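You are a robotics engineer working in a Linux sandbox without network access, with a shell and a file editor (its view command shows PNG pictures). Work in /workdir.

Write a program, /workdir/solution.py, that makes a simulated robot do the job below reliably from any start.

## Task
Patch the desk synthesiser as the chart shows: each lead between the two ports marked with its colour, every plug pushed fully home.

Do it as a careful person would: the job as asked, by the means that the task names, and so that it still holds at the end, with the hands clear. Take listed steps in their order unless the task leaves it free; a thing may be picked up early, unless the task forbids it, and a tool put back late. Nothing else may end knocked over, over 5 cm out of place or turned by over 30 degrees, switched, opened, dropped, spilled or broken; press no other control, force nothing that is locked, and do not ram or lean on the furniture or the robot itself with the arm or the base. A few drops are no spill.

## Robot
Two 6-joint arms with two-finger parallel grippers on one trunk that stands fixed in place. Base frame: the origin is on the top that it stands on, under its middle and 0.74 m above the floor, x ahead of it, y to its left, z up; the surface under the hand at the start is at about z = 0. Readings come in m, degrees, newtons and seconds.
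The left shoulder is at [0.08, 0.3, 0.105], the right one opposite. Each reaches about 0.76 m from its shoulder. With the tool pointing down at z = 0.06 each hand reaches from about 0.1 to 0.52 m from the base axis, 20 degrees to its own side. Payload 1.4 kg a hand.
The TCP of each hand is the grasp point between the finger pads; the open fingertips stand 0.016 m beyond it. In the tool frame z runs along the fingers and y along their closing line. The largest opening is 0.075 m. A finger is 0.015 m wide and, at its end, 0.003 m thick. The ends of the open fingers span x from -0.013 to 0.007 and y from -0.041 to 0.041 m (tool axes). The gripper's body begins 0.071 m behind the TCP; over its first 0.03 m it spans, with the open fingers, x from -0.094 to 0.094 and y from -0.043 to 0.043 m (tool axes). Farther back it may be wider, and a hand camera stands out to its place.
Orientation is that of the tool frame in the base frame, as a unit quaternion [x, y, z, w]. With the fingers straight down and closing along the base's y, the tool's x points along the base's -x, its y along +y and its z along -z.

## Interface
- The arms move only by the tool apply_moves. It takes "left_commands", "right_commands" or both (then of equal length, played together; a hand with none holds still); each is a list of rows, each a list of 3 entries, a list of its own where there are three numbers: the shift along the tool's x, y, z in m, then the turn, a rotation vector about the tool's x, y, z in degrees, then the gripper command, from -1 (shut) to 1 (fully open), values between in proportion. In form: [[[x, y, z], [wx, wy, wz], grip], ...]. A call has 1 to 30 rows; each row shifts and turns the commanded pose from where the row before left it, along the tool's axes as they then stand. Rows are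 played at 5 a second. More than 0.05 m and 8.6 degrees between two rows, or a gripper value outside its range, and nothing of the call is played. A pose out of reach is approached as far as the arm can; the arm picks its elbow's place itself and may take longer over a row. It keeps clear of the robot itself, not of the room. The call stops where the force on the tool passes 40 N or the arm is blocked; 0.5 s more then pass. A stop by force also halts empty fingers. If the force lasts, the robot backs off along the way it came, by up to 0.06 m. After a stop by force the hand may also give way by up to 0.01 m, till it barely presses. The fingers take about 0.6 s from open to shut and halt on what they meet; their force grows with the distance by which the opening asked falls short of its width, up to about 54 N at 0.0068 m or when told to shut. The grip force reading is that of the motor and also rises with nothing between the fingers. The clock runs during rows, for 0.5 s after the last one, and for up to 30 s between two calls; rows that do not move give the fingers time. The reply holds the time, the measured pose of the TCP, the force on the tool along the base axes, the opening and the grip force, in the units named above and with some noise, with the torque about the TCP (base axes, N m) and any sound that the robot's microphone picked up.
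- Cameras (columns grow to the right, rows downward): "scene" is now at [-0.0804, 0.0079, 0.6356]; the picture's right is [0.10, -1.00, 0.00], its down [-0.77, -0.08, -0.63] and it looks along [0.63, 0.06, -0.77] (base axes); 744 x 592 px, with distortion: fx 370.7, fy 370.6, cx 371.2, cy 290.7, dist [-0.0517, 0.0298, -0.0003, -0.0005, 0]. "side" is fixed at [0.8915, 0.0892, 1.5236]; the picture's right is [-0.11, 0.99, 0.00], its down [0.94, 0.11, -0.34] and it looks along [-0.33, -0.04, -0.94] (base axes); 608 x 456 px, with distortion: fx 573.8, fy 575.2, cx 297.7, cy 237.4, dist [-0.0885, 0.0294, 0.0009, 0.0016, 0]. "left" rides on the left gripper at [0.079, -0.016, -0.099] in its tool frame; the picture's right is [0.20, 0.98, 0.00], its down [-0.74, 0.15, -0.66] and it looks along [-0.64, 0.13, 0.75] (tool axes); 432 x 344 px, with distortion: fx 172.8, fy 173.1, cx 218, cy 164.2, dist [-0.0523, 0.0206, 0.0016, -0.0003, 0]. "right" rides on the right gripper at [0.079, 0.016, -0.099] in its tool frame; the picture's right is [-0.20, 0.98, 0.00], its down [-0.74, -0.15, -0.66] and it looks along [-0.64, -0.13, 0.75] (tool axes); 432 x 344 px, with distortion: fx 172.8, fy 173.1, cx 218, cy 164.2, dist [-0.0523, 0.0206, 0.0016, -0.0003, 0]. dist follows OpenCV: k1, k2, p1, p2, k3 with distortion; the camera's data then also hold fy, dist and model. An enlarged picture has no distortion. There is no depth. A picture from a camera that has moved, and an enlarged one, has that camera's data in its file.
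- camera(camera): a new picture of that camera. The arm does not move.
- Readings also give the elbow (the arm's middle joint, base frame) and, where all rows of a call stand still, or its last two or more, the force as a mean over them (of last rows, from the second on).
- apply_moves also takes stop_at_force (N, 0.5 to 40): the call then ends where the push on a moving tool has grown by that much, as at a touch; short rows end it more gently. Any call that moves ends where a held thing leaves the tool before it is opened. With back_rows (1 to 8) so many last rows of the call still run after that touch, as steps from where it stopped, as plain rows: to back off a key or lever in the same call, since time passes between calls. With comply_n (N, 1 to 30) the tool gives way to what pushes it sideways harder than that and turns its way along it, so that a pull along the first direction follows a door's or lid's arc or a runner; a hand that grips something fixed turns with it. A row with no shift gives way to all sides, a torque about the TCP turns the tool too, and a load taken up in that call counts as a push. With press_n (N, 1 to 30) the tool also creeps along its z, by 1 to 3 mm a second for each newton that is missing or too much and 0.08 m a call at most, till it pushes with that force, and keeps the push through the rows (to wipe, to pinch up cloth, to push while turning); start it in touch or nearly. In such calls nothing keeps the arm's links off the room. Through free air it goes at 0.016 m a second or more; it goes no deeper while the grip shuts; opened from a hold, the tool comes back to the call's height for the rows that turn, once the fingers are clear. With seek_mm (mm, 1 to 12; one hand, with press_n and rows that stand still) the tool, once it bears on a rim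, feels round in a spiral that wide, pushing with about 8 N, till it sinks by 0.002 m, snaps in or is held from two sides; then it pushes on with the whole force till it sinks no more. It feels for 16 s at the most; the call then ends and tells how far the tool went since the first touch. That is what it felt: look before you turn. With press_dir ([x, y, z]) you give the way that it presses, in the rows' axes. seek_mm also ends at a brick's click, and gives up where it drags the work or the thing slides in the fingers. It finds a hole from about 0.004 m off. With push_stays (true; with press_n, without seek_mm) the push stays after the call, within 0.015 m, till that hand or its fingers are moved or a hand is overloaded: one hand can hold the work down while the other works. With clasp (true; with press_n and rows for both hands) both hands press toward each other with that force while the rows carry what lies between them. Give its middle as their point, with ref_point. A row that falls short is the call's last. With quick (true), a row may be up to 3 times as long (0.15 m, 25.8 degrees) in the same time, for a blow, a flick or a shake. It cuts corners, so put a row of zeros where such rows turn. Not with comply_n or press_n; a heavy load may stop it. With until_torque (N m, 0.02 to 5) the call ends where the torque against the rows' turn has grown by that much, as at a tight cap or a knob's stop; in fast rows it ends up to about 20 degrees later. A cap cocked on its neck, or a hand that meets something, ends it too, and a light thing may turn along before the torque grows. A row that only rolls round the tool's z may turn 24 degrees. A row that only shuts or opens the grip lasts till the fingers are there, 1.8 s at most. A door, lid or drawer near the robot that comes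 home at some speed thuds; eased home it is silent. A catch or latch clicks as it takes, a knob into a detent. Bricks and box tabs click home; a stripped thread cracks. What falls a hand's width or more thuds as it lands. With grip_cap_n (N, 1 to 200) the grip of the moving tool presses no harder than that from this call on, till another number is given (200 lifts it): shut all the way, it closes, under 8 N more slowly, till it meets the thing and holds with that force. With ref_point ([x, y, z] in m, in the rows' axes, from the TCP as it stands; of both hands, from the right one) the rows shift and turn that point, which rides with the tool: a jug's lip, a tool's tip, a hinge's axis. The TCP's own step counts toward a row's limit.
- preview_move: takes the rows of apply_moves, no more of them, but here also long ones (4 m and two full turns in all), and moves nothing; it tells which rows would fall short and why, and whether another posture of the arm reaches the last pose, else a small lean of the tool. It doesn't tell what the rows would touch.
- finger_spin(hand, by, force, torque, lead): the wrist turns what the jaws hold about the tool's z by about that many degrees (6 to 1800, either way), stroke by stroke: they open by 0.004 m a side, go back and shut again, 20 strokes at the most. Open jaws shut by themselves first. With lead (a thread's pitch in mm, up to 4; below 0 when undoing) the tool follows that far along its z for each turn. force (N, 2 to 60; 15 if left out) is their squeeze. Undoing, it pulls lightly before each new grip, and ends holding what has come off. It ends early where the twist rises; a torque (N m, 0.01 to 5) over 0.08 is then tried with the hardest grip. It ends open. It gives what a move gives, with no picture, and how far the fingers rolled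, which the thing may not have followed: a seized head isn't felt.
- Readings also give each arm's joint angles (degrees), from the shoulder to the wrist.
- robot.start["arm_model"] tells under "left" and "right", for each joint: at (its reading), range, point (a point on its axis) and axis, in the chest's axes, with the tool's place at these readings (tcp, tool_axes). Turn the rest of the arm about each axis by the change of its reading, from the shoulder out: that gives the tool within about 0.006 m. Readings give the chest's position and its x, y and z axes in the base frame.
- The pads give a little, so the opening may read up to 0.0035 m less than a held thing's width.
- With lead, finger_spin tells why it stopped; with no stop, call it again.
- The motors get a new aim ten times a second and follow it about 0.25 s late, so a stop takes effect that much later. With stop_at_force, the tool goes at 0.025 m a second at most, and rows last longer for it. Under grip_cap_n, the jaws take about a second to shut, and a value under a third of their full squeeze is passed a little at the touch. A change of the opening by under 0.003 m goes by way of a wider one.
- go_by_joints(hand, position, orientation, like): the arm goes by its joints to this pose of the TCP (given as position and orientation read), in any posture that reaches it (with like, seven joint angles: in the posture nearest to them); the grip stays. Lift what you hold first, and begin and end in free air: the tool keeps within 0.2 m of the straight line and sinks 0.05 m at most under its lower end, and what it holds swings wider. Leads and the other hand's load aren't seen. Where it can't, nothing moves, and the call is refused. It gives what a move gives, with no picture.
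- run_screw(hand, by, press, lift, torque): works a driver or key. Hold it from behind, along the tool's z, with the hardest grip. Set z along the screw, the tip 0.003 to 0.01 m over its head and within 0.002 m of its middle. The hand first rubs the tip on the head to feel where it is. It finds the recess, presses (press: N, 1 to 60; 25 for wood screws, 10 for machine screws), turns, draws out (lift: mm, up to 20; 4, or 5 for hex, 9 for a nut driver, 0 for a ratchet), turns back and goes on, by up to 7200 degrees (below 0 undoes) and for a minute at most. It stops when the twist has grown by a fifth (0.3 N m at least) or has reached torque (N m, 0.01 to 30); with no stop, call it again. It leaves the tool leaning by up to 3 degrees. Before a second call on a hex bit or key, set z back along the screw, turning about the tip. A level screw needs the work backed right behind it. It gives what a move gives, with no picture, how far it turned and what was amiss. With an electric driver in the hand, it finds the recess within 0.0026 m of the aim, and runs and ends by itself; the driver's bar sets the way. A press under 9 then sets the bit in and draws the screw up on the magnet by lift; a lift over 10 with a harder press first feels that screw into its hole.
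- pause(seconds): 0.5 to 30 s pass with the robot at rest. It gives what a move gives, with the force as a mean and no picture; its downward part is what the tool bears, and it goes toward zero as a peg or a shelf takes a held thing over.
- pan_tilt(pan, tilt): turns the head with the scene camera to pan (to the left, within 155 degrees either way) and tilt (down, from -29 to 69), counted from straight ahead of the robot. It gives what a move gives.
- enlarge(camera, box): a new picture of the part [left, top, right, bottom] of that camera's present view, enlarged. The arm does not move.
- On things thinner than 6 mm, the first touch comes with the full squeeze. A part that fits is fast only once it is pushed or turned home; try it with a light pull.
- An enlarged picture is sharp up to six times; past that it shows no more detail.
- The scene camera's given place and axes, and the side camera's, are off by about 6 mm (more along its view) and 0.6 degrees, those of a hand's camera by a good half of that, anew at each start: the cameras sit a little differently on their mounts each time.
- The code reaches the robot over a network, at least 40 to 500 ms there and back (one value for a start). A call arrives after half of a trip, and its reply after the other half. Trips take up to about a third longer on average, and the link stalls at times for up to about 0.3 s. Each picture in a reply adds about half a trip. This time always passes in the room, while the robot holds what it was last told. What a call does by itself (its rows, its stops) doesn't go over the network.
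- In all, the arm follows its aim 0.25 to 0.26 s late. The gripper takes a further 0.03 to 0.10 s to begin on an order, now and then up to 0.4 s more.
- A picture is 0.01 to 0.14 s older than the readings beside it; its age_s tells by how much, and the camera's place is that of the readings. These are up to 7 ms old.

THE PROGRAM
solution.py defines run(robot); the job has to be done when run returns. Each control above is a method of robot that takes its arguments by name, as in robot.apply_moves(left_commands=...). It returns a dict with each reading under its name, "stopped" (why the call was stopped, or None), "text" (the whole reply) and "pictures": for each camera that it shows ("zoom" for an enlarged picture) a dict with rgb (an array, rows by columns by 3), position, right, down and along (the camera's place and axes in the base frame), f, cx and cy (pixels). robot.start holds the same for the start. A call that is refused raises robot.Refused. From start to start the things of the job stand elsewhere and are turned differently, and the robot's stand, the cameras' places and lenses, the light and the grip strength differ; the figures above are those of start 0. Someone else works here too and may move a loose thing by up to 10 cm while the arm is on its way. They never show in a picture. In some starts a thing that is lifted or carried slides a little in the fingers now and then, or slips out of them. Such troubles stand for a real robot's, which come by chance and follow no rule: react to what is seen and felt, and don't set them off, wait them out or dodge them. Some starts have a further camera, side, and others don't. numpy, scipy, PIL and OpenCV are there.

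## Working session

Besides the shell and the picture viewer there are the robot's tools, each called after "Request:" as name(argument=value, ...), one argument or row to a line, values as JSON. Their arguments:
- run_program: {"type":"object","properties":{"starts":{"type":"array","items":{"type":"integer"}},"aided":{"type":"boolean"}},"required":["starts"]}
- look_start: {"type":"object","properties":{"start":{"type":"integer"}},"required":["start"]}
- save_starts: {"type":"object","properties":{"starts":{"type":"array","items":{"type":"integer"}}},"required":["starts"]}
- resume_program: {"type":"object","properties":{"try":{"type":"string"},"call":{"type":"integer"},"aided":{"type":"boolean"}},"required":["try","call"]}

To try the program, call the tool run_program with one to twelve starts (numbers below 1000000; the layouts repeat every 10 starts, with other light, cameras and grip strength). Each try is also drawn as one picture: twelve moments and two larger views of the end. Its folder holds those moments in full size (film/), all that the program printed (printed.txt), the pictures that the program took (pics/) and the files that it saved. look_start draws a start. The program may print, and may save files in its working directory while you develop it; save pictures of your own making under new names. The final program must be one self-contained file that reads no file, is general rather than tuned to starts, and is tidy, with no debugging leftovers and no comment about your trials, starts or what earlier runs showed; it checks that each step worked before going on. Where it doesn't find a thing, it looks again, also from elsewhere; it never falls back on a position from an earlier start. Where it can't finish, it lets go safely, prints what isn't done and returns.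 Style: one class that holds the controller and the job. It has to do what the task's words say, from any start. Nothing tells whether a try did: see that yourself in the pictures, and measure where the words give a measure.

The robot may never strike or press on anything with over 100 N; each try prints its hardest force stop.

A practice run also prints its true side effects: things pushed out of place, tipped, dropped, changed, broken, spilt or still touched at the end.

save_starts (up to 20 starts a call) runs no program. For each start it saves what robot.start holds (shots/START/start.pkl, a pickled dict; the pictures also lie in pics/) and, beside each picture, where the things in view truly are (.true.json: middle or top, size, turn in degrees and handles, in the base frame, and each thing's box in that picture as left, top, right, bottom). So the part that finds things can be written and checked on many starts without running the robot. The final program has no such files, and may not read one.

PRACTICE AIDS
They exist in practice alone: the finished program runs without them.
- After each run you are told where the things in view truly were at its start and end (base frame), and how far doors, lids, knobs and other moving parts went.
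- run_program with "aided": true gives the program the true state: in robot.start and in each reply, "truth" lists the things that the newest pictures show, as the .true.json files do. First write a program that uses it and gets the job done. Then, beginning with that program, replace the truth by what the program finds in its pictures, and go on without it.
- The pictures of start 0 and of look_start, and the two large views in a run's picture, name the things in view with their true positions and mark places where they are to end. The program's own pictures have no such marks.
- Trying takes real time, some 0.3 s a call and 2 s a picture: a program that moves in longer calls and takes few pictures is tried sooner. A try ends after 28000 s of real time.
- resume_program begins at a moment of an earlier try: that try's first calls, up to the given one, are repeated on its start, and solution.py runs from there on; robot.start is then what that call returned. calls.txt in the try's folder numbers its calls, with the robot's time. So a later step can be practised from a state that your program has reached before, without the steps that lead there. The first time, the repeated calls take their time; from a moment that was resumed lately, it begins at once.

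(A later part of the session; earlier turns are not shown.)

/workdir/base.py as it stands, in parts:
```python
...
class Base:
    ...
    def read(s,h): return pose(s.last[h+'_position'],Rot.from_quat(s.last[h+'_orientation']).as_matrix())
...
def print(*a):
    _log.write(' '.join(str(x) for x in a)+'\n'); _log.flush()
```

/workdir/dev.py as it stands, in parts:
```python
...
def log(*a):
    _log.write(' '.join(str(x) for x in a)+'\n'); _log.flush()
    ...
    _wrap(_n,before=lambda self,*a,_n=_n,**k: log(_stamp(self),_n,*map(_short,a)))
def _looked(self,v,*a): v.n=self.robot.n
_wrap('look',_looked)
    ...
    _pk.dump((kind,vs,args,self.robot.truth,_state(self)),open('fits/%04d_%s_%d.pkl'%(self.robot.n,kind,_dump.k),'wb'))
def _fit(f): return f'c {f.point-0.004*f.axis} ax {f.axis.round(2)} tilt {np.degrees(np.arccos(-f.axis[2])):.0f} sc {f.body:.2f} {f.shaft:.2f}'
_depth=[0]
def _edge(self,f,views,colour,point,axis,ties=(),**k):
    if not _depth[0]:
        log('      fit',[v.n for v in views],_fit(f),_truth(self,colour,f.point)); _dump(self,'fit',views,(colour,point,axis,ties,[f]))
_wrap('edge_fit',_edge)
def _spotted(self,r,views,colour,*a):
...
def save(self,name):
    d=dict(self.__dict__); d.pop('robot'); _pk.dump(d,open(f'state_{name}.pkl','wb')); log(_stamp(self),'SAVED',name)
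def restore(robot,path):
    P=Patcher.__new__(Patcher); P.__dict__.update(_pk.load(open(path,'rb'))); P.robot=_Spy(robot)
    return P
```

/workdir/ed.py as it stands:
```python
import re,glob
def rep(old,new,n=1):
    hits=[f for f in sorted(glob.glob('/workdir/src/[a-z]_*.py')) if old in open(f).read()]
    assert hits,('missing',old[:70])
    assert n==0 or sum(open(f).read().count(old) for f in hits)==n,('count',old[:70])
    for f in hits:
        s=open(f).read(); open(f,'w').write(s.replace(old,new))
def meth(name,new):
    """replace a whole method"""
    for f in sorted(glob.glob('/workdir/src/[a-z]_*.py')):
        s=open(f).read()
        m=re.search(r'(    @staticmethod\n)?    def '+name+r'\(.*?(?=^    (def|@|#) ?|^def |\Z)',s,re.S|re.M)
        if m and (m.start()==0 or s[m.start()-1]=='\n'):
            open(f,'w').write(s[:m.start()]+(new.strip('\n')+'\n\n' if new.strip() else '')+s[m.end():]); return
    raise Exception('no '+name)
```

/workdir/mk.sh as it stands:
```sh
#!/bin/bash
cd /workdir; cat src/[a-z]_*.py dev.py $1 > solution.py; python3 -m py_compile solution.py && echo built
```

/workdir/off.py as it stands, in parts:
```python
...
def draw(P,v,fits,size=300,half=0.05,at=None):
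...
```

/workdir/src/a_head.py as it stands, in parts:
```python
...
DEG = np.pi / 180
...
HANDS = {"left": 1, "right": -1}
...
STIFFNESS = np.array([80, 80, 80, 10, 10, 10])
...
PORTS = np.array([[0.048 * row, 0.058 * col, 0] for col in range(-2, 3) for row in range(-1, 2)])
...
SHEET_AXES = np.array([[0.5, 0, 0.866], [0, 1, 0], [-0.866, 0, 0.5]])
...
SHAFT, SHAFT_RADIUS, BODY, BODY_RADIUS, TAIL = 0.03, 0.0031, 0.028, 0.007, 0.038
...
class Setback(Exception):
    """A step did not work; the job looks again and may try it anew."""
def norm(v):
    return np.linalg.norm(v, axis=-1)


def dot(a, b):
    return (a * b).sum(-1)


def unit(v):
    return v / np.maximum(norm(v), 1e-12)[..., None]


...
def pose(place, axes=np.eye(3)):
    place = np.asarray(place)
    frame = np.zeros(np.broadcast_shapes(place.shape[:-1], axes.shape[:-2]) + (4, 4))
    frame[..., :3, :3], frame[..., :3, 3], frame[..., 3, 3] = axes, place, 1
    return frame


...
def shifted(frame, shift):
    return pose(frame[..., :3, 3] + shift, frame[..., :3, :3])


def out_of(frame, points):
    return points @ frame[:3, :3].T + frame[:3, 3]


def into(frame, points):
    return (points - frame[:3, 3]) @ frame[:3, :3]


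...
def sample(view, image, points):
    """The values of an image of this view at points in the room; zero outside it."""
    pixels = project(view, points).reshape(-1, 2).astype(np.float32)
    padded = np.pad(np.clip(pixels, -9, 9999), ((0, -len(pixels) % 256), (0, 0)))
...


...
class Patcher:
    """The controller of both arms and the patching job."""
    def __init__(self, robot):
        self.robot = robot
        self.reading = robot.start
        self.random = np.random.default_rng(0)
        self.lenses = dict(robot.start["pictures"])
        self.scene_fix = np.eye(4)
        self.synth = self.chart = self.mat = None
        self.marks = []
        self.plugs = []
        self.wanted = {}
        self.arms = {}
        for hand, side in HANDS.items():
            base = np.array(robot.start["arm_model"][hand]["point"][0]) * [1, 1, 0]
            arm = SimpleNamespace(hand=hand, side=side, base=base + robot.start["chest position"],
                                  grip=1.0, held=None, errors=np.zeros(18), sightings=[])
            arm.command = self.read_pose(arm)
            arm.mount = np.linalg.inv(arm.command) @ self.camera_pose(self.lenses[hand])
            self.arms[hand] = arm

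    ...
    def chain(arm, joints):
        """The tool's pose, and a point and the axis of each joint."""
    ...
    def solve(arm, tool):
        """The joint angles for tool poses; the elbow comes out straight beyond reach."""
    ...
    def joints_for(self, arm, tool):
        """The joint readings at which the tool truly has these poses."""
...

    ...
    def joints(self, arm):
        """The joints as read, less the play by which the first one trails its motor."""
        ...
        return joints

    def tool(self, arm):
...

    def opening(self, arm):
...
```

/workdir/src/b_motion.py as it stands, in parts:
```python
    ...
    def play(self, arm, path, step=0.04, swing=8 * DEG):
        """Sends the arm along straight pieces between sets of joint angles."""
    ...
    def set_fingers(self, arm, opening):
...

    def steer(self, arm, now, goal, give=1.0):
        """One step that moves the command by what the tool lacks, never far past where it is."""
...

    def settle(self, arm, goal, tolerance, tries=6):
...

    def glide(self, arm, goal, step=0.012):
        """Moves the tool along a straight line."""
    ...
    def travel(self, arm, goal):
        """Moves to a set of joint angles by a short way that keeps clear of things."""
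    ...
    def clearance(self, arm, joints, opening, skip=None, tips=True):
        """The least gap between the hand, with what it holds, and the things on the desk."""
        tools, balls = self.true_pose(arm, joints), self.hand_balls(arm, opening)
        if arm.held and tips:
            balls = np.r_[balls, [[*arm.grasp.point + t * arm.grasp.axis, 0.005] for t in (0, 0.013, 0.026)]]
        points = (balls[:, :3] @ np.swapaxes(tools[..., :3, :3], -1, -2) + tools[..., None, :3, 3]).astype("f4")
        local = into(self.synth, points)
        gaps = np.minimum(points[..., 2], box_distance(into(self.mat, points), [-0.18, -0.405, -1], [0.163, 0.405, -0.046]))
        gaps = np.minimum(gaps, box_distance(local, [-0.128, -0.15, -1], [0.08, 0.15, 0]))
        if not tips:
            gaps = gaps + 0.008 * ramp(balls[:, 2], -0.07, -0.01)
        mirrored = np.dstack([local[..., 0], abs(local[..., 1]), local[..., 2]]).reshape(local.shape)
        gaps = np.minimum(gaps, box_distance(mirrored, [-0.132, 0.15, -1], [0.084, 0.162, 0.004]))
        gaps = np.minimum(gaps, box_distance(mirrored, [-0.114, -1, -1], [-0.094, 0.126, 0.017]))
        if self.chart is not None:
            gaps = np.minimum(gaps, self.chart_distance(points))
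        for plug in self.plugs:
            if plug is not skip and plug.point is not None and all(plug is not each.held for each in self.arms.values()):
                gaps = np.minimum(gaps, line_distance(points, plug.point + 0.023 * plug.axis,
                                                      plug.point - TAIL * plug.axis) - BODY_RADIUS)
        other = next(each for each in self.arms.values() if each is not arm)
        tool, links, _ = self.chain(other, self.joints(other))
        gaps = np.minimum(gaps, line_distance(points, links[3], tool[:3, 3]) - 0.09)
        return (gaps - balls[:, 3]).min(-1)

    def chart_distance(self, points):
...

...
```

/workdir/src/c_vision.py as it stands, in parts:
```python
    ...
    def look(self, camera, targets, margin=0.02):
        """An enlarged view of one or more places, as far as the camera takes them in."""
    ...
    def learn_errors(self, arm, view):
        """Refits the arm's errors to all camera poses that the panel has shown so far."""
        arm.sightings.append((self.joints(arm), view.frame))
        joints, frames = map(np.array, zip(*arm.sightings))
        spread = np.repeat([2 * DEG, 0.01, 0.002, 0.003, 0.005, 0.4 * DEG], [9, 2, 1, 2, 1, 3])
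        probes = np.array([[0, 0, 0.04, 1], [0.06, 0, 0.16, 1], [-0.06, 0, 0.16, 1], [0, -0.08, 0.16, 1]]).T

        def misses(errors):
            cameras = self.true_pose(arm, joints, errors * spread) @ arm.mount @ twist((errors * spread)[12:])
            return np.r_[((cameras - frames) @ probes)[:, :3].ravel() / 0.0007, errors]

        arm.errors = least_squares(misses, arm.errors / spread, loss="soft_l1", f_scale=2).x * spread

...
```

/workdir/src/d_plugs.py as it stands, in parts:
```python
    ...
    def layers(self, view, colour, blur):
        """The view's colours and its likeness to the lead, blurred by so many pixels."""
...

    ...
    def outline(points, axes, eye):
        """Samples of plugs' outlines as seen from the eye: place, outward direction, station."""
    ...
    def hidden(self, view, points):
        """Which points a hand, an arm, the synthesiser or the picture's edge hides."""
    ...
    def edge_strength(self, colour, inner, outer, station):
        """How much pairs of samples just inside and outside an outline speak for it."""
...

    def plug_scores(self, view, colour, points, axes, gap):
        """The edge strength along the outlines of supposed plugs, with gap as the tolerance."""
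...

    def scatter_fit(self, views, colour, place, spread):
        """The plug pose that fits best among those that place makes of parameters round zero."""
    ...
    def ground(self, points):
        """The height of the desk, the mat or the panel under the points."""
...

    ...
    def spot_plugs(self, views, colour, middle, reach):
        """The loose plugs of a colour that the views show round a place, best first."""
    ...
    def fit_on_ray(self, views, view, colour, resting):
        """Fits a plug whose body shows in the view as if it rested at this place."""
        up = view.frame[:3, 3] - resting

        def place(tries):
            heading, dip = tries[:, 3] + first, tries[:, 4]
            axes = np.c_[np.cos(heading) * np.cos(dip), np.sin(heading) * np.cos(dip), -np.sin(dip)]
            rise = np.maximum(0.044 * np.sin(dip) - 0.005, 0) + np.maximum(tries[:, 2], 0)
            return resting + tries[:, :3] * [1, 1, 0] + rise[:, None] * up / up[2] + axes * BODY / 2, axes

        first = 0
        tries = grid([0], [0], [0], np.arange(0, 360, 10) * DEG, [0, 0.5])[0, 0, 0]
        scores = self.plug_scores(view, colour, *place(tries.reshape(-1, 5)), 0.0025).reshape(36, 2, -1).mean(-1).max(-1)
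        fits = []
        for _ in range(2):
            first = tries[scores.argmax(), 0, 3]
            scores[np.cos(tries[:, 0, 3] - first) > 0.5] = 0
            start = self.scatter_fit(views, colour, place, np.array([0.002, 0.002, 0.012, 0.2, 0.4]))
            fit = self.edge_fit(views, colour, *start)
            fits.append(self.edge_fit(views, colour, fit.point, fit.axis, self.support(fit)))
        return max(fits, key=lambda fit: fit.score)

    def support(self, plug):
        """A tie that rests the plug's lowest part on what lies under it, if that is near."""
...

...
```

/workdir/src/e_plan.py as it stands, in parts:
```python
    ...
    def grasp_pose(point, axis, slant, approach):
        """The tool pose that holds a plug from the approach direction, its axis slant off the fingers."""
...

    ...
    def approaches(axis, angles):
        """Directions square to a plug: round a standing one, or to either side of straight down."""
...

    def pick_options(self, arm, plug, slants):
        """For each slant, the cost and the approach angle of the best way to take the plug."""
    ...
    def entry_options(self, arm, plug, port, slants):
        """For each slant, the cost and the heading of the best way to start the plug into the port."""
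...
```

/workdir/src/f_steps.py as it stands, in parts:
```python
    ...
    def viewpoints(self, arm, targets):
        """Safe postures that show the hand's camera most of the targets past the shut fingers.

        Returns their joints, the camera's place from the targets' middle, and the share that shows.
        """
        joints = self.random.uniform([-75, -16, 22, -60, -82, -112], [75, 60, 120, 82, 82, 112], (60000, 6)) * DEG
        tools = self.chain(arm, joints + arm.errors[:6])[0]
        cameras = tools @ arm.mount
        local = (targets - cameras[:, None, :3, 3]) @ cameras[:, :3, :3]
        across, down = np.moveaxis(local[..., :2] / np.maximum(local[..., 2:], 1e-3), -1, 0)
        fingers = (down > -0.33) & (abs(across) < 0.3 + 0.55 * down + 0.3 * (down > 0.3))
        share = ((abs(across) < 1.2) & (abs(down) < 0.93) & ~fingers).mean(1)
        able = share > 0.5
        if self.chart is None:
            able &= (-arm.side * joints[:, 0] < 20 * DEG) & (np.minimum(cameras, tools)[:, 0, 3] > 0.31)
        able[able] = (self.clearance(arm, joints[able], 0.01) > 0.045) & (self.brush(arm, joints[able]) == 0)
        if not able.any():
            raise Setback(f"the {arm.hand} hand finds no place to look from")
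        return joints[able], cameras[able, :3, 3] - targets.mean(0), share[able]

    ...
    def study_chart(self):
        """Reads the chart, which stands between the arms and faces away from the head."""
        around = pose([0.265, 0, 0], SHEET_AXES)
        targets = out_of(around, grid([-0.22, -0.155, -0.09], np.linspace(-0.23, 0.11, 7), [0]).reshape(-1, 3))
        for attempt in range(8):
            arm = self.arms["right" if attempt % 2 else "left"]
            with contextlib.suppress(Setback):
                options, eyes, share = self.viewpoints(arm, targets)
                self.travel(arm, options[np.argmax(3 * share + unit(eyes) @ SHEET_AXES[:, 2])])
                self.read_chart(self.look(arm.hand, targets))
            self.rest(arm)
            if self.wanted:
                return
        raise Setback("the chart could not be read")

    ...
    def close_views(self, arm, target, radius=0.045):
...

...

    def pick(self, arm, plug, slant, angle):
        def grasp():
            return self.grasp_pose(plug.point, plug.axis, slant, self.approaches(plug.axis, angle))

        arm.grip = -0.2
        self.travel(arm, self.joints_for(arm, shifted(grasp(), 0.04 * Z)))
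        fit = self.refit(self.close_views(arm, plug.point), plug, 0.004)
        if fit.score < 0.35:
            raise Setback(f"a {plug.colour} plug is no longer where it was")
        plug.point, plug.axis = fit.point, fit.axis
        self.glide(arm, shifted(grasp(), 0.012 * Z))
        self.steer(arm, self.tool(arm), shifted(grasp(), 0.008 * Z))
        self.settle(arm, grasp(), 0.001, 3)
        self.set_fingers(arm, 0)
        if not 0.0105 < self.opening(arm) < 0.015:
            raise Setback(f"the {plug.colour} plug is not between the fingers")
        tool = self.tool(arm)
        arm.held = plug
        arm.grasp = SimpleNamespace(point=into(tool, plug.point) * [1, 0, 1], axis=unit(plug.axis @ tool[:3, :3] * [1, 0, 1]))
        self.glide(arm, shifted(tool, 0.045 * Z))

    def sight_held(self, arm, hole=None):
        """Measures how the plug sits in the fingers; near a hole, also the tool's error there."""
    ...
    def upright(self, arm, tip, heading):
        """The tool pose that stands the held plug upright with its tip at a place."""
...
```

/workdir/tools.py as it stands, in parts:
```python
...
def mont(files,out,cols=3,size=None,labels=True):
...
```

```bash
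cd /workdir && cat > p1.py <<'EOF'
from ed import *
rep('''        self.synth = self.chart = self.mat = None
''','''        self.synth = self.mat = None
        self.chart = pose([0.265, 0, 0], SHEET_AXES)  # kept clear of, widely, till it has been seen
''')
rep('''        if self.chart is not None:
            gaps = np.minimum(gaps, self.chart_distance(points))
''','''        gaps = np.minimum(gaps, self.chart_distance(points) - (0 if self.wanted else 0.035))
        gaps = np.minimum(gaps, norm(points[..., :2] - arm.base[:2]) - 0.12)
''')
rep('''        if self.chart is None:
            return np.zeros(joints.shape[:-1])
''','')
rep('''        if self.chart is None:
            able &= (-arm.side * joints[:, 0] < 20 * DEG) & (np.minimum(cameras, tools)[:, 0, 3] > 0.31)
''','''        if not self.wanted:
            able &= -arm.side * joints[:, 0] < 20 * DEG
''')
rep('''        around = pose([0.265, 0, 0], SHEET_AXES)
        targets = out_of(around, grid''','''        targets = out_of(self.chart, grid''')
rep("[2 * DEG, 0.01, 0.002,","[2 * DEG, 0.02, 0.002,")
open('src/f_steps.py','a').write('''
    def enter(self, arm, port, heading):
        """Steers the held plug into the port, as far as it needs to stand by itself."""
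        hole = out_of(self.synth, PORTS[port])
        fix = np.eye(4)

        def above(height):
            return np.linalg.inv(fix) @ self.upright(arm, hole + height * Z, heading)

        self.travel(arm, self.joints_for(arm, above(0.04)))
        self.glide(arm, above(0.018))
        self.steer(arm, self.tool(arm), above(0.012))
        for height in (0.007, 0.004):
            fix = self.sight_held(arm, hole)
            self.settle(arm, above(height), 0.001, 2)
        for height in (-0.003, -0.008, -0.013, -0.017):
            self.steer(arm, self.tool(arm), above(height))
            self.sight_held(arm, hole)
''')
EOF
python3 p1.py; cat > x3.py <<'EOF'
def run(robot):
  try:
    P=restore(robot,'/workdir/runs/011_start1/state_prep.pkl'); arm=P.arms['left']
    mid=np.array([0.5,0.25,0.016])
    v=P.look('scene',mid,0.1)
    fits=P.spot_plugs([v],'blue',mid,0.1)
    ends=[p for p in P.plugs if p.colour=='blue']
    for p,f in zip(ends,sorted(fits[:2],key=lambda f:f.point[0])): p.point,p.axis=f.point,f.axis
    plug=ends[0]; sl=np.array([46,50,54,58])*DEG
    c,a=P.pick_options(arm,plug,sl); log('pick',c,a/DEG)
    for port in (10,13):
        c2,h=P.entry_options(arm,plug,port,sl); log('entry',c2,h/DEG)
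    c2,h=P.entry_options(arm,plug,10,sl)
    P.pick(arm,plug,sl[2],a[2])
    P.sight_held(arm); log(arm.grasp)
    save(P,'picked')
    P.enter(arm,10,h[2])
    save(P,'entered')
  except Exception: log(_tb.format_exc())
EOF
./mk.sh x3.py
```

```text
built
```

Request:
resume_program(
  try="011_start1",
  call=43,
  aided=true,
)

```text
start 1: the program ran to its end; ended at 167 s after 11 calls; force stops 0; side effects: dm lead blue b is still touched; patch board is still touched; picture: runs/013_start1/film.png
truly, at the start (base frame, m): green synthesiser lead middle [0.344, -0.442, 0.003]; green patch plug middle [0.454, -0.455, 0.007], turned 47.0 degrees; green patch plug middle [0.439, -0.501, 0.007], turned -85.0 degrees; red synthesiser lead middle [0.522, -0.288, 0.012]; red patch plug middle [0.498, -0.179, 0.016], turned 155.0 degrees; red patch plug middle [0.546, -0.179, 0.016], turned 25.0 degrees; yellow synthesiser lead middle [0.402, -0.288, 0.012]; yellow patch plug middle [0.378, -0.178, 0.016], turned 148.0 degrees; yellow patch plug middle [0.426, -0.178, 0.016], turned 32.0 degrees; blue synthesiser lead middle [0.523, 0.355, 0.012]; blue patch plug middle [0.547, 0.245, 0.016], turned -25.0 degrees; blue patch plug middle [0.499, 0.245, 0.016], turned -149.0 degrees; white synthesiser lead middle [0.342, 0.575, 0.003]; white patch plug middle [0.449, 0.543, 0.007], turned 38.0 degrees; white patch plug middle [0.426, 0.501, 0.007], turned -95.0 degrees; orange synthesiser lead middle [0.403, 0.355, 0.012]
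truly, at the end (base frame, m): green synthesiser lead middle [0.344, -0.442, 0.003]; green patch plug middle [0.454, -0.455, 0.007], turned 47.0 degrees; green patch plug middle [0.439, -0.501, 0.007], turned -85.0 degrees; red synthesiser lead middle [0.522, -0.288, 0.012]; red patch plug middle [0.499, -0.179, 0.016], turned 123.0 degrees; red patch plug middle [0.547, -0.179, 0.016], turned 27.0 degrees; yellow synthesiser lead middle [0.402, -0.288, 0.012]; yellow patch plug middle [0.379, -0.178, 0.016], turned 73.0 degrees; yellow patch plug middle [0.427, -0.179, 0.016], turned 30.0 degrees; blue synthesiser lead middle [0.524, 0.354, 0.012]; blue patch plug middle [0.548, 0.245, 0.016], turned -32.0 degrees; blue patch plug middle [0.501, 0.245, 0.016], turned -180.0 degrees; white synthesiser lead middle [0.342, 0.575, 0.003]; white patch plug middle [0.449, 0.543, 0.007], turned 38.0 degrees; white patch plug middle [0.426, 0.501, 0.007], turned -95.0 degrees; orange synthesiser lead middle [0.404, 0.355, 0.012]
```

```bash
cd /workdir && cat $(ls -d runs/* | tail -1)/log.txt | cut -c1-250
```

```text
   spot [1] blue [([0.548, 0.245, 0.016], 90), ([0.5, 0.245, 0.016], 90)]
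       c [0.5191 0.2547 0.0189] ax [-0.1  -0.99  0.12] tilt 97 sc 0.71 0.66
       c [0.4717 0.2538 0.0193] ax [-0.06 -0.99  0.14] tilt 98 sc 0.61 0.59
pick [  inf   inf   inf 3.192] [-21.9296 -21.9296 -21.9296  -8.7719]
entry [0.0006 0.0006 0.0006 0.0006] [-80. -80. -80. -80.]
entry [0.0017 0.0017 0.0017 0.0017] [-75. -75. -75. -75.]
[#1 t150 r92] pick left blue@[0.4715 0.2498 0.0198] ax [-0.06 -0.99  0.14] port None 54 -22
      fit [4, 5] c [0.4731 0.2541 0.0172] ax [ 0.01 -1.    0.04] tilt 92 sc 0.54 0.53 [([0.5, 0.245, 0.016], 90)]
      fit [4, 5] c [0.4729 0.2543 0.0178] ax [-0.01 -1.    0.1 ] tilt 96 sc 0.49 0.50 [([0.5, 0.245, 0.016], 90)]
        steer 7 [ -1.1  -2.2 -11.9] moved [ 0.1 -0.7 -1.5] lag [-0.8  1.5  1.  -1.9  1.8  0.7] F [1.3, 4.0, 8.3]
        steer 8 [ -1.3  -1.5 -18.3] moved [ 0.1 -0.3 -1.5] lag [-1.1  3.5  1.5 -3.5  2.3  1.3] F [-4.3, 1.8, 13.7]
        steer 9 [ -1.4  -1.2 -16.8] moved [-0.  -0.2 -0.5] lag [-1.3  3.5  1.7 -4.1  2.7  1.9] F [-4.0, 3.6, 15.0]
        steer 10 [ -1.3  -1.  -16.3] moved [-0.2 -0.5 -1.2] lag [-1.2  3.7  1.6 -3.7  2.2  2.5] F [-1.6, 3.6, 15.0]
      fingers 11 (0,) 0.0 40.2
Traceback (most recent call last):
  File "solution.py", line 1039, in run
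    P.pick(arm,plug,sl[2],a[2])
    ~~~~~~^^^^^^^^^^^^^^^^^^^^^
  File "solution.py", line 985, in g
    r=f(self,*a,**k)
  File "solution.py", line 906, in pick
    raise Setback(f"the {plug.colour} plug is not between the fingers")
<run_path>.Setback: the blue plug is not between the fingers
```

```bash
cd /workdir && ls runs/013_start1/pics | tail -8; cat runs/013_start1/pics/$(ls runs/013_start1/pics | tail -2 | head -1); cat >> off.py <<'EOF'
_pics={}
def picture(run,v):
    if run not in _pics:
        _pics[run]=[(f[:-5]+'.png',json.load(open(f))) for f in sorted(glob.glob(run+'/pics/*zoom.json'))]
    c=[f for f,j in _pics[run] if abs(j['f']-v.f)<.06 and abs(j['cx']-v.centre[0])<.06 and abs(j['cy']-v.centre[1])<.06]
    if len(c)>1 and hasattr(v,'sig'): c=[f for f in c if abs(int(cv2.imread(f).astype(int).sum())-v.sig)<50] or c
    return cv2.imread(c[-1])[...,::-1].astype('f4')/255
def load(f):
    kind,vs,args,truth,state=pickle.load(open(f,'rb')); P=Patcher.__new__(Patcher); P.__dict__.update(state)
    for v in vs: v.rgb=picture(f.split('/fits/')[0],v); v.layers={}
    return P,kind,vs,args,truth
EOF
python3 - <<'EOF'
s=open('/workdir/dev.py').read()
s=s.replace("def _looked(self,v,*a): v.n=self.robot.n","def _looked(self,v,*a): v.n=self.robot.n; v.sig=int((v.rgb*255).round().astype(int).sum())")
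open('/workdir/dev.py','w').write(s)
EOF
cat > show.py <<'EOF'
from off import *
import sys
ims=[]
for f in sys.argv[2:]:
    P,kind,vs,args,truth=load(f)
    for fit in args[-1]:
        for v in vs:
            im=draw(P,v,[fit],size=260); cv2.putText(im,f.split('/')[-1][:4],(2,255),0,.5,(0,255,255)); ims.append(im)
tools.mont(ims,'tmp/o.png',int(sys.argv[1]))
EOF
python3 show.py 3 runs/013_start1/fits/*
```

```text
064_zoom.json
064_zoom.png
068_zoom.json
068_zoom.png
069_zoom.json
069_zoom.png
{"position": [-0.0845, 0.0002, 0.6298], "right": [0.0016, -1.0, 0.0], "down": [-0.8193, -0.0013, -0.5734], "along": [0.5734, 0.0009, -0.8193], "f": 2561.7, "cx": 1149.1, "cy": 628.3, "age_s": 0.085}
```

View /workdir/tmp/o.png

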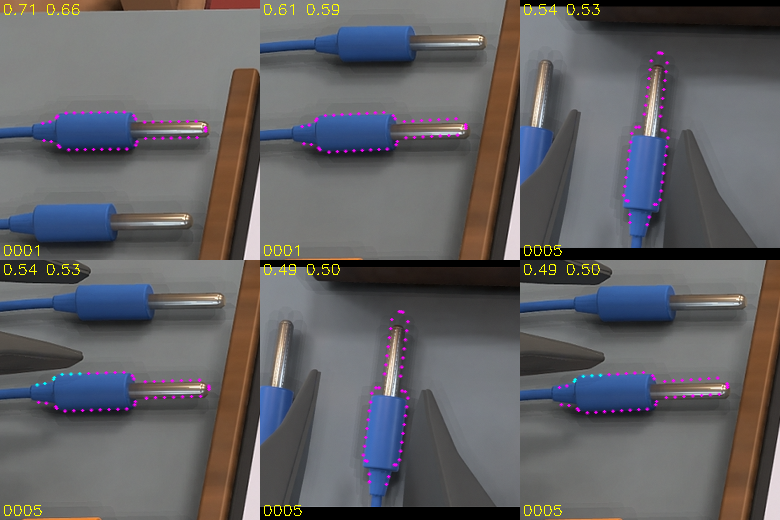

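```bash
cd /workdir && cat > p1.py <<'EOF'
from ed import *
meth('edge_fit','''
    def edge_fit(self, views, colour, point, axis, ties=(), drift=np.zeros(3), slack=0.0005):
        """Fits a plug to the edges near its outline; returns point, axis, drift and scores.

        A tie (station, normal, offset, tolerance) keeps a point of the axis near a plane.
        The drift, about as large as slack, is how far off a hand's camera sees the plug.
        """
        def seen_at(view):
            return point + drift * (view.camera in HANDS)

        offsets = np.arange(-34, 35) * 0.0001
        shown = [~self.hidden(view, self.outline(seen_at(view), axis, view.frame[:3, 3])[0]) for view in views]
        for width in (1.2, 1, 0.8, 0.6, 0.5, 0.4, 0.35, 0.3, 0.25, 0.25, 0.25):
            rows = [np.eye(9)[6:] / slack, np.eye(9)[:6] / np.repeat([0.003, 0.1, 1], 3), [np.r_[0 * X, axis, 0 * X] * 1e4]]
            sides = [-drift / slack, np.zeros(7)]
            for station, normal, offset, tolerance in ties:
                rows.append([np.r_[normal, station * normal, 0 * X] / tolerance])
                sides.append([(offset - (point + station * axis) @ normal) / tolerance])
            for view, seen in zip(views, shown):
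                places, outward, station = self.outline(seen_at(view), axis, view.frame[:3, 3])
                pixel = norm(point - view.frame[:3, 3]) / view.f
                lag = 2 * int(np.clip(round(1.2 * pixel / 0.0001), 3, 10))
                profile = sample(view, self.layers(view, colour, 0.7),
                                 places[:, None] + outward[:, None] * offsets[:, None])
                middles = offsets[lag // 2:-lag // 2]
                contrast = norm(profile[:, :-lag, :3] - profile[:, lag:, :3])
                weight = self.edge_strength(colour, profile[:, :-lag], profile[:, lag:], station[:, None]) ** 2
                weight *= np.exp(-0.5 * (middles / max(width * 0.001, pixel)) ** 2)
                shift = (weight * contrast) @ middles / ((weight * contrast).sum(1) + 1e-9)
                trust = np.sqrt(weight.max(1)) * seen / (0.0002 + 0.5 * pixel)
                rows.append(np.c_[outward, station[:, None] * outward, outward * (view.camera in HANDS)] * trust[:, None])
                sides.append(1.3 * shift * trust)
            change = np.linalg.lstsq(np.concatenate(rows), np.concatenate(sides), rcond=None)[0]
            point, axis, drift = point + change[:3], unit(axis + change[3:6]), drift + change[6:]
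        scores = np.array([self.plug_scores(view, colour, seen_at(view), axis, 0.0007) for view in views]) * shown
        body, shaft = (scores[:, part].sum() / max(np.array(shown)[:, part].sum(), 8)
                       for part in (station < 0, station > 0))
        return SimpleNamespace(point=point, axis=axis, drift=drift, body=body, shaft=shaft, score=body ** 0.6 * shaft ** 0.4)
''')
meth('support','''
    def rested(self, views, colour, fit, slack=0.0005):
        """Refits a loose plug as resting on what is under it: flat, unless a tilt fits clearly better."""
        stations = np.array([SHAFT - 0.001, 0, -BODY])
        points = fit.point + stations[:, None] * fit.axis
        rest = self.ground(points) + norm(fit.axis[:2]) * np.array([SHAFT_RADIUS, BODY_RADIUS, BODY_RADIUS])
        lowest = np.argmin(points[:, 2] - rest)
        if abs(points[lowest, 2] - rest[lowest]) > 0.015:
            return fit
        tilted = self.edge_fit(views, colour, fit.point, fit.axis, [(stations[lowest], Z, rest[lowest], 0.001)], fit.drift, slack)
        middle, axis = self.middle(fit), unit(fit.axis * [1, 1, 0])
        ray, height = middle - views[0].frame[:3, 3], self.ground(middle) + BODY_RADIUS
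        flat = self.edge_fit(views, colour, middle + ray * (height - middle[2]) / ray[2] + axis * BODY / 2, axis,
                             [(station, Z, height, 0.00005) for station in (0, -BODY)], fit.drift, slack)
        return flat if flat.score > 0.93 * tilted.score else tilted
''')
rep('''            fit = self.edge_fit(views, colour, *start)
            fits.append(self.edge_fit(views, colour, fit.point, fit.axis, self.support(fit)))
''','''            fits.append(self.rested(views, colour, self.edge_fit(views, colour, *start)))
''')
meth('refit','''
    def refit(self, views, plug):
        """Fits a loose plug anew in close views, near where it was thought to be."""
        def place(tries):
            axes = unit(axis + tries[:, 3:])
            return middle + tries[:, :3] + axes * BODY / 2, axes

        middle, axis, middles = self.middle(plug), plug.axis, []
        for view, spread in zip(views, ((0.005, 0.15), (0.003, 0.04))):
            point, axis = self.scatter_fit([view], plug.colour, place, np.repeat(spread, 3))
            middle = point - axis * BODY / 2
            middles.append(middle)
        fit = self.edge_fit(views, plug.colour, point, axis, (), middles[0] - middle, 0.002)
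        return self.rested(views, plug.colour, fit, 0.002)
''')
meth('pick','''
    def pick(self, arm, plug, slant, angle):
        def grasp():
            return self.grasp_pose(plug.point + drift, plug.axis, slant, self.approaches(plug.axis, angle))

        arm.grip, drift = -0.2, 0
        self.travel(arm, self.joints_for(arm, shifted(grasp(), 0.04 * Z)))
        fit = self.refit(self.close_views(arm, plug.point), plug)
        if fit.score < 0.35:
            raise Setback(f"a {plug.colour} plug is no longer where it was")
        plug.point, plug.axis, drift = fit.point, fit.axis, fit.drift
        self.glide(arm, shifted(grasp(), 0.012 * Z))
        self.steer(arm, self.tool(arm), shifted(grasp(), 0.008 * Z))
        self.settle(arm, grasp(), 0.001, 3)
        self.set_fingers(arm, 0)
        if not 0.0105 < self.opening(arm) < 0.015:
            raise Setback(f"the {plug.colour} plug is not between the fingers")
        tool = self.tool(arm)
        arm.held = plug
        arm.grasp = SimpleNamespace(point=into(tool, plug.point + drift) * [1, 0, 1], axis=unit(plug.axis @ tool[:3, :3] * [1, 0, 1]))
        self.glide(arm, shifted(tool, 0.045 * Z))
''')
s=open('dev.py').read()
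s=s.replace("def _edge(self,f,views,colour,point,axis,ties=(),**k):","def _edge(self,f,views,colour,point,axis,ties=(),*a,**k):").replace("sc {f.body:.2f}","dr {(f.drift*1000).round(1)} sc {f.body:.2f}")
open('dev.py','w').write(s)
EOF
python3 p1.py; sed -i 's/sl=np.array(\[46,50,54,58\])/sl=np.array([48,52,56,60])/' x3.py; ./mk.sh x3.py
```

```text
built
```

Request:
resume_program(
  try="011_start1",
  call=43,
  aided=true,
)

```text
start 1: the program ran to its end; ended at 195 s after 37 calls; force stops 0; side effects: dm lead blue b is still touched; picture: runs/014_start1/film.png
truly, at the start (base frame, m): green synthesiser lead middle [0.344, -0.442, 0.003]; green patch plug middle [0.454, -0.455, 0.007], turned 47.0 degrees; green patch plug middle [0.439, -0.501, 0.007], turned -85.0 degrees; red synthesiser lead middle [0.522, -0.288, 0.012]; red patch plug middle [0.498, -0.179, 0.016], turned 155.0 degrees; red patch plug middle [0.546, -0.179, 0.016], turned 25.0 degrees; yellow synthesiser lead middle [0.402, -0.288, 0.012]; yellow patch plug middle [0.378, -0.178, 0.016], turned 148.0 degrees; yellow patch plug middle [0.426, -0.178, 0.016], turned 32.0 degrees; blue synthesiser lead middle [0.523, 0.355, 0.012]; blue patch plug middle [0.547, 0.245, 0.016], turned -25.0 degrees; blue patch plug middle [0.499, 0.245, 0.016], turned -149.0 degrees; white synthesiser lead middle [0.342, 0.575, 0.003]; white patch plug middle [0.449, 0.543, 0.007], turned 38.0 degrees; white patch plug middle [0.426, 0.501, 0.007], turned -95.0 degrees; orange synthesiser lead middle [0.403, 0.355, 0.012]
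truly, at the end (base frame, m): green synthesiser lead middle [0.344, -0.442, 0.003]; green patch plug middle [0.454, -0.455, 0.007], turned 47.0 degrees; green patch plug middle [0.439, -0.501, 0.007], turned -85.0 degrees; red synthesiser lead middle [0.522, -0.288, 0.012]; red patch plug middle [0.499, -0.179, 0.016], turned 132.0 degrees; red patch plug middle [0.547, -0.179, 0.016], turned 31.0 degrees; yellow synthesiser lead middle [0.402, -0.288, 0.012]; yellow patch plug middle [0.379, -0.178, 0.016], turned 97.0 degrees; yellow patch plug middle [0.427, -0.179, 0.016], turned 35.0 degrees; blue synthesiser lead middle [0.523, 0.08, 0.069]; blue patch plug middle [0.548, 0.206, 0.016], turned -7.0 degrees; blue patch plug middle [0.456, 0.091, 0.077], turned -54.0 degrees; white synthesiser lead middle [0.342, 0.575, 0.003]; white patch plug middle [0.449, 0.543, 0.007], turned 38.0 degrees; white patch plug middle [0.426, 0.501, 0.007], turned -95.0 degrees; orange synthesiser lead middle [0.404, 0.355, 0.012]
```

```bash
cd /workdir && cat $(ls -d runs/* | tail -1)/log.txt | cut -c1-250
```

```text
   spot [1] blue [([0.548, 0.245, 0.016], 90), ([0.5, 0.245, 0.016], 90)]
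       c [0.5191 0.2547 0.0188] ax [-0.1  -0.99  0.12] tilt 97 dr [ 0. -0. -0.] sc 0.71 0.65
       c [0.4718 0.2538 0.0193] ax [-0.06 -0.99  0.14] tilt 98 dr [ 0. -0. -0.] sc 0.60 0.60
pick [   inf    inf    inf 1.9358] [-21.9247 -21.9247 -21.9247  -8.7699]
entry [0.0006 0.0006 0.0006 0.0006] [-80. -80. -80. -80.]
entry [0.0017 0.0017 0.0017 0.0017] [-75. -75. -75. -75.]
[#1 t150 r6] pick left blue@[0.4715 0.2498 0.0198] ax [-0.06 -0.99  0.14] port None 56 -22
      fit [4, 5] c [0.4785 0.257  0.0117] ax [-0.01 -1.    0.09] tilt 95 dr [-3.6  0.1 -2.7] sc 0.54 0.62 [([0.5, 0.245, 0.016], 90)]
      fit [4, 5] c [0.4744 0.2561 0.0163] ax [ 0.02 -1.    0.05] tilt 93 dr [-0.4  1.1 -3.1] sc 0.55 0.62 [([0.5, 0.245, 0.016], 90)]
      fit [4, 5] c [0.4746 0.2566 0.016 ] ax [ 0.03 -1.    0.  ] tilt 90 dr [-0.8  0.6 -1.9] sc 0.56 0.64 [([0.5, 0.245, 0.016], 90)]
        steer 7 [-0.3 -2.4 -2.7] moved [-0.8 -2.4 -3.2] lag [-0.5 -0.7  0.5 -0.5  0.7 -0.3] F [3.3, 2.1, -0.1]
        steer 8 [ 0.4  0.  -7.5] moved [ 0.7  0.  -0.4] lag [-0.5  0.1  0.8 -1.3  0.9 -0.3] F [1.1, 1.0, 2.2]
        steer 9 [-0.2  0.  -7.1] moved [ 0.1 -0.2 -0.5] lag [-0.6  1.   0.9 -1.9  1.1 -0.2] F [-1.6, 1.8, 4.9]
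        steer 10 [-0.4  0.2 -6.6] moved [ 0.2  0.  -0.5] lag [-0.6  1.7  1.1 -2.4  1.4  0. ] F [0.7, 2.5, 8.8]
      fingers 11 (0,) 0.0129 56.4
      fit [13] c [0.475  0.2536 0.0491] ax [ 0.07 -1.   -0.06] tilt 87 dr [0. 0. 0.] sc 0.75 0.73 [([0.5, 0.245, 0.051], 90)]
namespace(point=array([ 0.0082, -0.0001,  0.0244]), axis=array([ 0.7859, -0.0049,  0.6183]))
[#13 t168 r22] SAVED picked
[#13 t168 r22] enter left 10 -80
        steer 17 [-0.7 -3.6 -3.7] moved [-0.4 -4.1 -4.9] lag [-0.3 -0.5  0.2 -0.4 -0.3  0.3] F [8.3, 0.2, 1.9]
      reg 18 21 [-1.1  0.4 -0.5]
      fit [18, 19] c [0.4331 0.1013 0.0996] ax [-0.02  0.06 -1.  ] tilt 4 dr [ 0. -0. -0.] sc 0.54 0.77 [([0.456, 0.093, 0.1], 4)]
        steer 20 [ 0.9 -0.1 -4.5] moved [-0.1 -3.2 -5.9] lag [ 0.2 -0.5  0.1 -0.3 -0.6 -0.2] F [6.2, -1.0, 0.4]
        steer 21 [1.1 3.  1.4] moved [ 0.8  2.5 -0.1] lag [ 0.3 -0.6 -0.2  0.  -0.8  0.1] F [2.4, 0.0, -1.5]
      reg 22 17 [-0.8  0.2  0.1]
      fit [22, 23] c [0.4344 0.0993 0.095 ] ax [-0.01 -0.   -1.  ] tilt 0 dr [-0. -0. -0.] sc 0.56 0.78 [([0.457, 0.091, 0.095], 1)]
        steer 24 [-0.2  0.7 -2. ] moved [0.1 1.2 0.5] lag [ 0.2 -0.4  0.  -0.2 -0.6  0. ] F [1.3, 0.1, 0.2]
        steer 25 [-0.2 -0.5 -2.5] moved [ 0.7  0.4 -0.9] lag [-0.1 -0.2 -0.2  0.3 -0.3  0.1] F [3.5, 0.1, 0.2]
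        steer 26 [-0.9 -0.9 -8.6] moved [-1.8 -0.9 -3.7] lag [-0.1  0.3  0.3 -0.5 -0.1 -0.1] F [2.3, 1.2, 1.8]
      reg 27 14 [-0.8  0.9  0.6]
      fit [27, 28] c [0.4334 0.1006 0.0913] ax [-0. -0. -1.] tilt 0 dr [-0.2  0.  -0.2] sc 0.59 0.75 [([0.456, 0.092, 0.091], 0)]
        steer 29 [ 0.6 -0.  -9.8] moved [ 1.   0.7 -6.7] lag [-0.3  0.5  0.6 -1.   0.2 -0.3] F [-0.3, 0.0, 1.7]
      reg 30 9 [-1.1 -0.2  0.4]
      fit [30, 31] c [0.434  0.1002 0.0844] ax [ 0. -0. -1.] tilt 0 dr [-0.1 -0.  -0. ] sc 0.58 0.70 [([0.456, 0.092, 0.084], 0)]
        steer 32 [-0.4 -0.8 -8. ] moved [ 0.2 -0.2 -6.5] lag [-0.5  0.7  0.4 -0.7  0.5 -0.3] F [0.9, 0.9, 3.3]
      reg 33 8 [-1.3 -0.2  1. ]
      fit [33, 34] c [0.4341 0.1    0.0786] ax [ 0. -0. -1.] tilt 0 dr [-0.1 -0.  -0.1] sc 0.60 0.73 [([0.456, 0.091, 0.078], 0)]
        steer 35 [-0.7 -0.6 -5.6] moved [-0.8 -0.8 -1.6] lag [-0.5  1.   0.8 -1.2  0.6 -0.2] F [-0.6, 2.0, 4.9]
      reg 36 9 [-0.6  0.5  1.1]
      fit [36, 37] c [0.4341 0.1    0.0772] ax [-0.01 -0.01 -1.  ] tilt 1 dr [-0.   0.  -0.1] sc 0.64 0.73 [([0.456, 0.091, 0.077], 0)]
[#37 t194 r73] SAVED entered
```

```bash
cd /workdir && python3 show.py 4 runs/014_start1/fits/{0005_fit_4,0013*,0023*,0037*}.pkl && cp tmp/o.png tmp/a.png && python3 - <<'EOF'
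import cv2,glob,tools
fs=sorted(glob.glob('/workdir/runs/014_start1/film/*.png'))
print([f.split('/')[-1] for f in fs], cv2.imread(fs[0]).shape)
ims=[cv2.resize(cv2.imread(f)[120:340,160:500],None,fx=1.53,fy=1.53,interpolation=2) for f in (fs[-3],fs[-1])]
import numpy as np
a=cv2.imread('tmp/a.png'); b=np.hstack(ims)
cv2.imwrite('tmp/o.png',np.vstack([a,b[:,:a.shape[1]]]))
EOF
```

```text
['00_141s.png', '01_150s.png', '02_150s.png', '03_159s.png', '04_159s.png', '05_168s.png', '06_168s.png', '07_178s.png', '08_178s.png', '09_188s.png', '10_188s.png', '11_195s.png'] (400, 640, 3)
```

View /workdir/tmp/o.png

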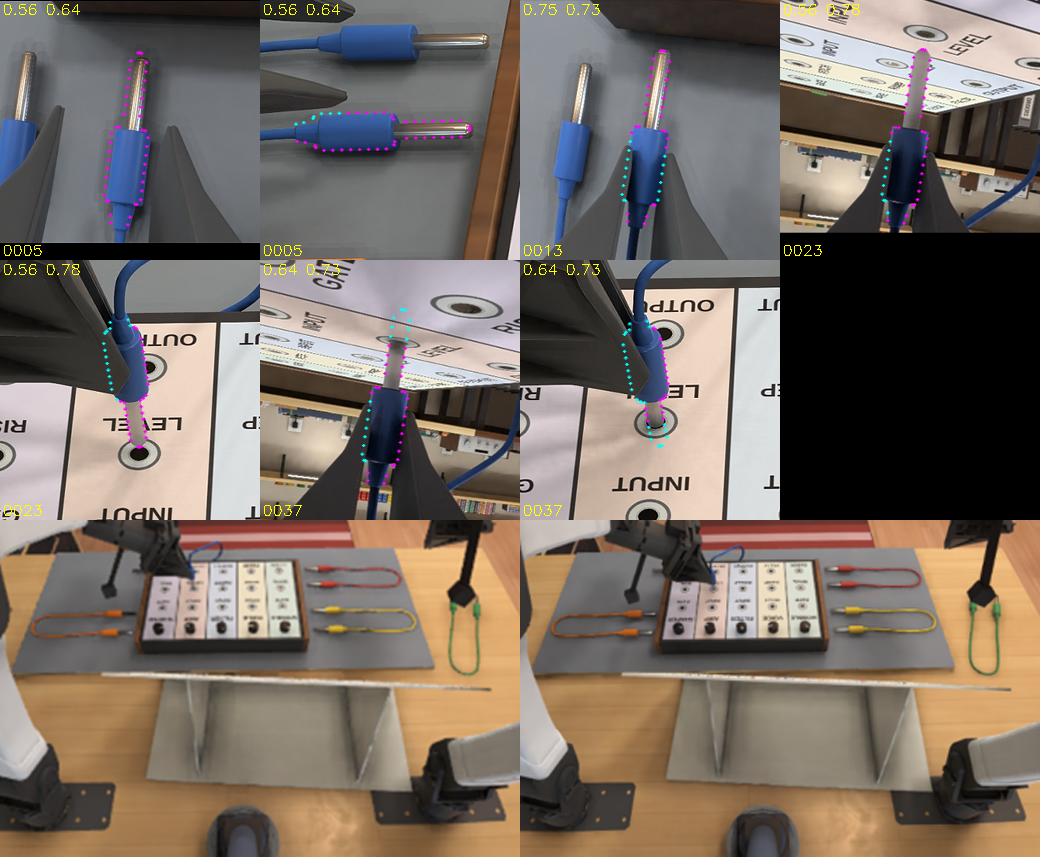

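```bash
cd /workdir && ls runs | tail -2 && tail -2 runs/014_start1/calls.txt && ls runs/014_start1/*.pkl && grep -c "def rested" src/d_plugs.py
```

```text
013_start1
014_start1
79 194.2 s enlarge
80 194.6 s enlarge
runs/014_start1/state_entered.pkl
runs/014_start1/state_picked.pkl
1
```

```bash
cd /workdir && cat > x4.py <<'EOF'
def run(robot):
  try:
    P=restore(robot,'/workdir/runs/014_start1/state_entered.pkl'); arm=P.arms['left']
    hole=out_of(P.synth,PORTS[10])
    for F in (4,8,12,16,20,24,28,32):
        fix=P.sight_held(arm,hole)
        T=P.tool(arm); tip=out_of(fix@T,arm.grasp.point+SHAFT*arm.grasp.axis)
        goal=np.linalg.inv(fix)@P.upright(arm,[*hole[:2],tip[2]-0.003],-80*DEG)
        q=P.joints_for(arm,goal); _,pts,axs=P.chain(arm,P.solve(arm,shifted(goal,-arm.errors[9:12])))
        tau=dot(np.cross(tip-arm.errors[9:12]-pts,-Z*F),axs)
        P.play(arm,[q+tau/STIFFNESS],0.005,2*DEG)
        log('F',F,'depth',round(1000*(hole[2]-tip[2]),1),'tau',tau.round(2),'moved',(1000*(P.tool(arm)-T)[:3,3]).round(1),'lag',((P.solve(arm,arm.command)-P.joints(arm))/DEG).round(1),P.reading['left_ft_force'],P.reading['left_moment'],arm.grasp.point)
    P.sight_held(arm,hole)
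    save(P,'home')
  except Exception: log(_tb.format_exc())
EOF
./mk.sh x4.py
```

```text
built
```

Request:
resume_program(
  try="014_start1",
  call=80,
  aided=true,
)

```text
start 1: the program ran to its end; ended at 215 s after 21 calls; force stops 1, the hardest at 41 N; side effects: patch board is still touched; dm lead blue b is still touched; dm lead orange a is still touched; picture: runs/015_start1/film.png
truly, at the start (base frame, m): green synthesiser lead middle [0.344, -0.442, 0.003]; green patch plug middle [0.454, -0.455, 0.007], turned 47.0 degrees; green patch plug middle [0.439, -0.501, 0.007], turned -85.0 degrees; red synthesiser lead middle [0.522, -0.288, 0.012]; red patch plug middle [0.498, -0.179, 0.016], turned 155.0 degrees; red patch plug middle [0.546, -0.179, 0.016], turned 25.0 degrees; yellow synthesiser lead middle [0.402, -0.288, 0.012]; yellow patch plug middle [0.378, -0.178, 0.016], turned 148.0 degrees; yellow patch plug middle [0.426, -0.178, 0.016], turned 32.0 degrees; blue synthesiser lead middle [0.523, 0.355, 0.012]; blue patch plug middle [0.547, 0.245, 0.016], turned -25.0 degrees; blue patch plug middle [0.499, 0.245, 0.016], turned -149.0 degrees; white synthesiser lead middle [0.342, 0.575, 0.003]; white patch plug middle [0.449, 0.543, 0.007], turned 38.0 degrees; white patch plug middle [0.426, 0.501, 0.007], turned -95.0 degrees; orange synthesiser lead middle [0.403, 0.355, 0.012]
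truly, at the end (base frame, m): green synthesiser lead middle [0.344, -0.442, 0.003]; green patch plug middle [0.454, -0.455, 0.007], turned 47.0 degrees; green patch plug middle [0.439, -0.501, 0.007], turned -85.0 degrees; red synthesiser lead middle [0.522, -0.288, 0.012]; red patch plug middle [0.499, -0.179, 0.016], turned 132.0 degrees; red patch plug middle [0.547, -0.179, 0.016], turned 31.0 degrees; yellow synthesiser lead middle [0.402, -0.288, 0.012]; yellow patch plug middle [0.379, -0.178, 0.016], turned 97.0 degrees; yellow patch plug middle [0.427, -0.179, 0.016], turned 35.0 degrees; blue synthesiser lead middle [0.537, 0.08, 0.06]; blue patch plug middle [0.564, 0.203, 0.016], turned -9.0 degrees; blue patch plug middle [0.469, 0.095, 0.059], turned -48.0 degrees; white synthesiser lead middle [0.342, 0.575, 0.003]; white patch plug middle [0.449, 0.543, 0.007], turned 38.0 degrees; white patch plug middle [0.426, 0.501, 0.007], turned -95.0 degrees; orange synthesiser lead middle [0.403, 0.355, 0.012]
```

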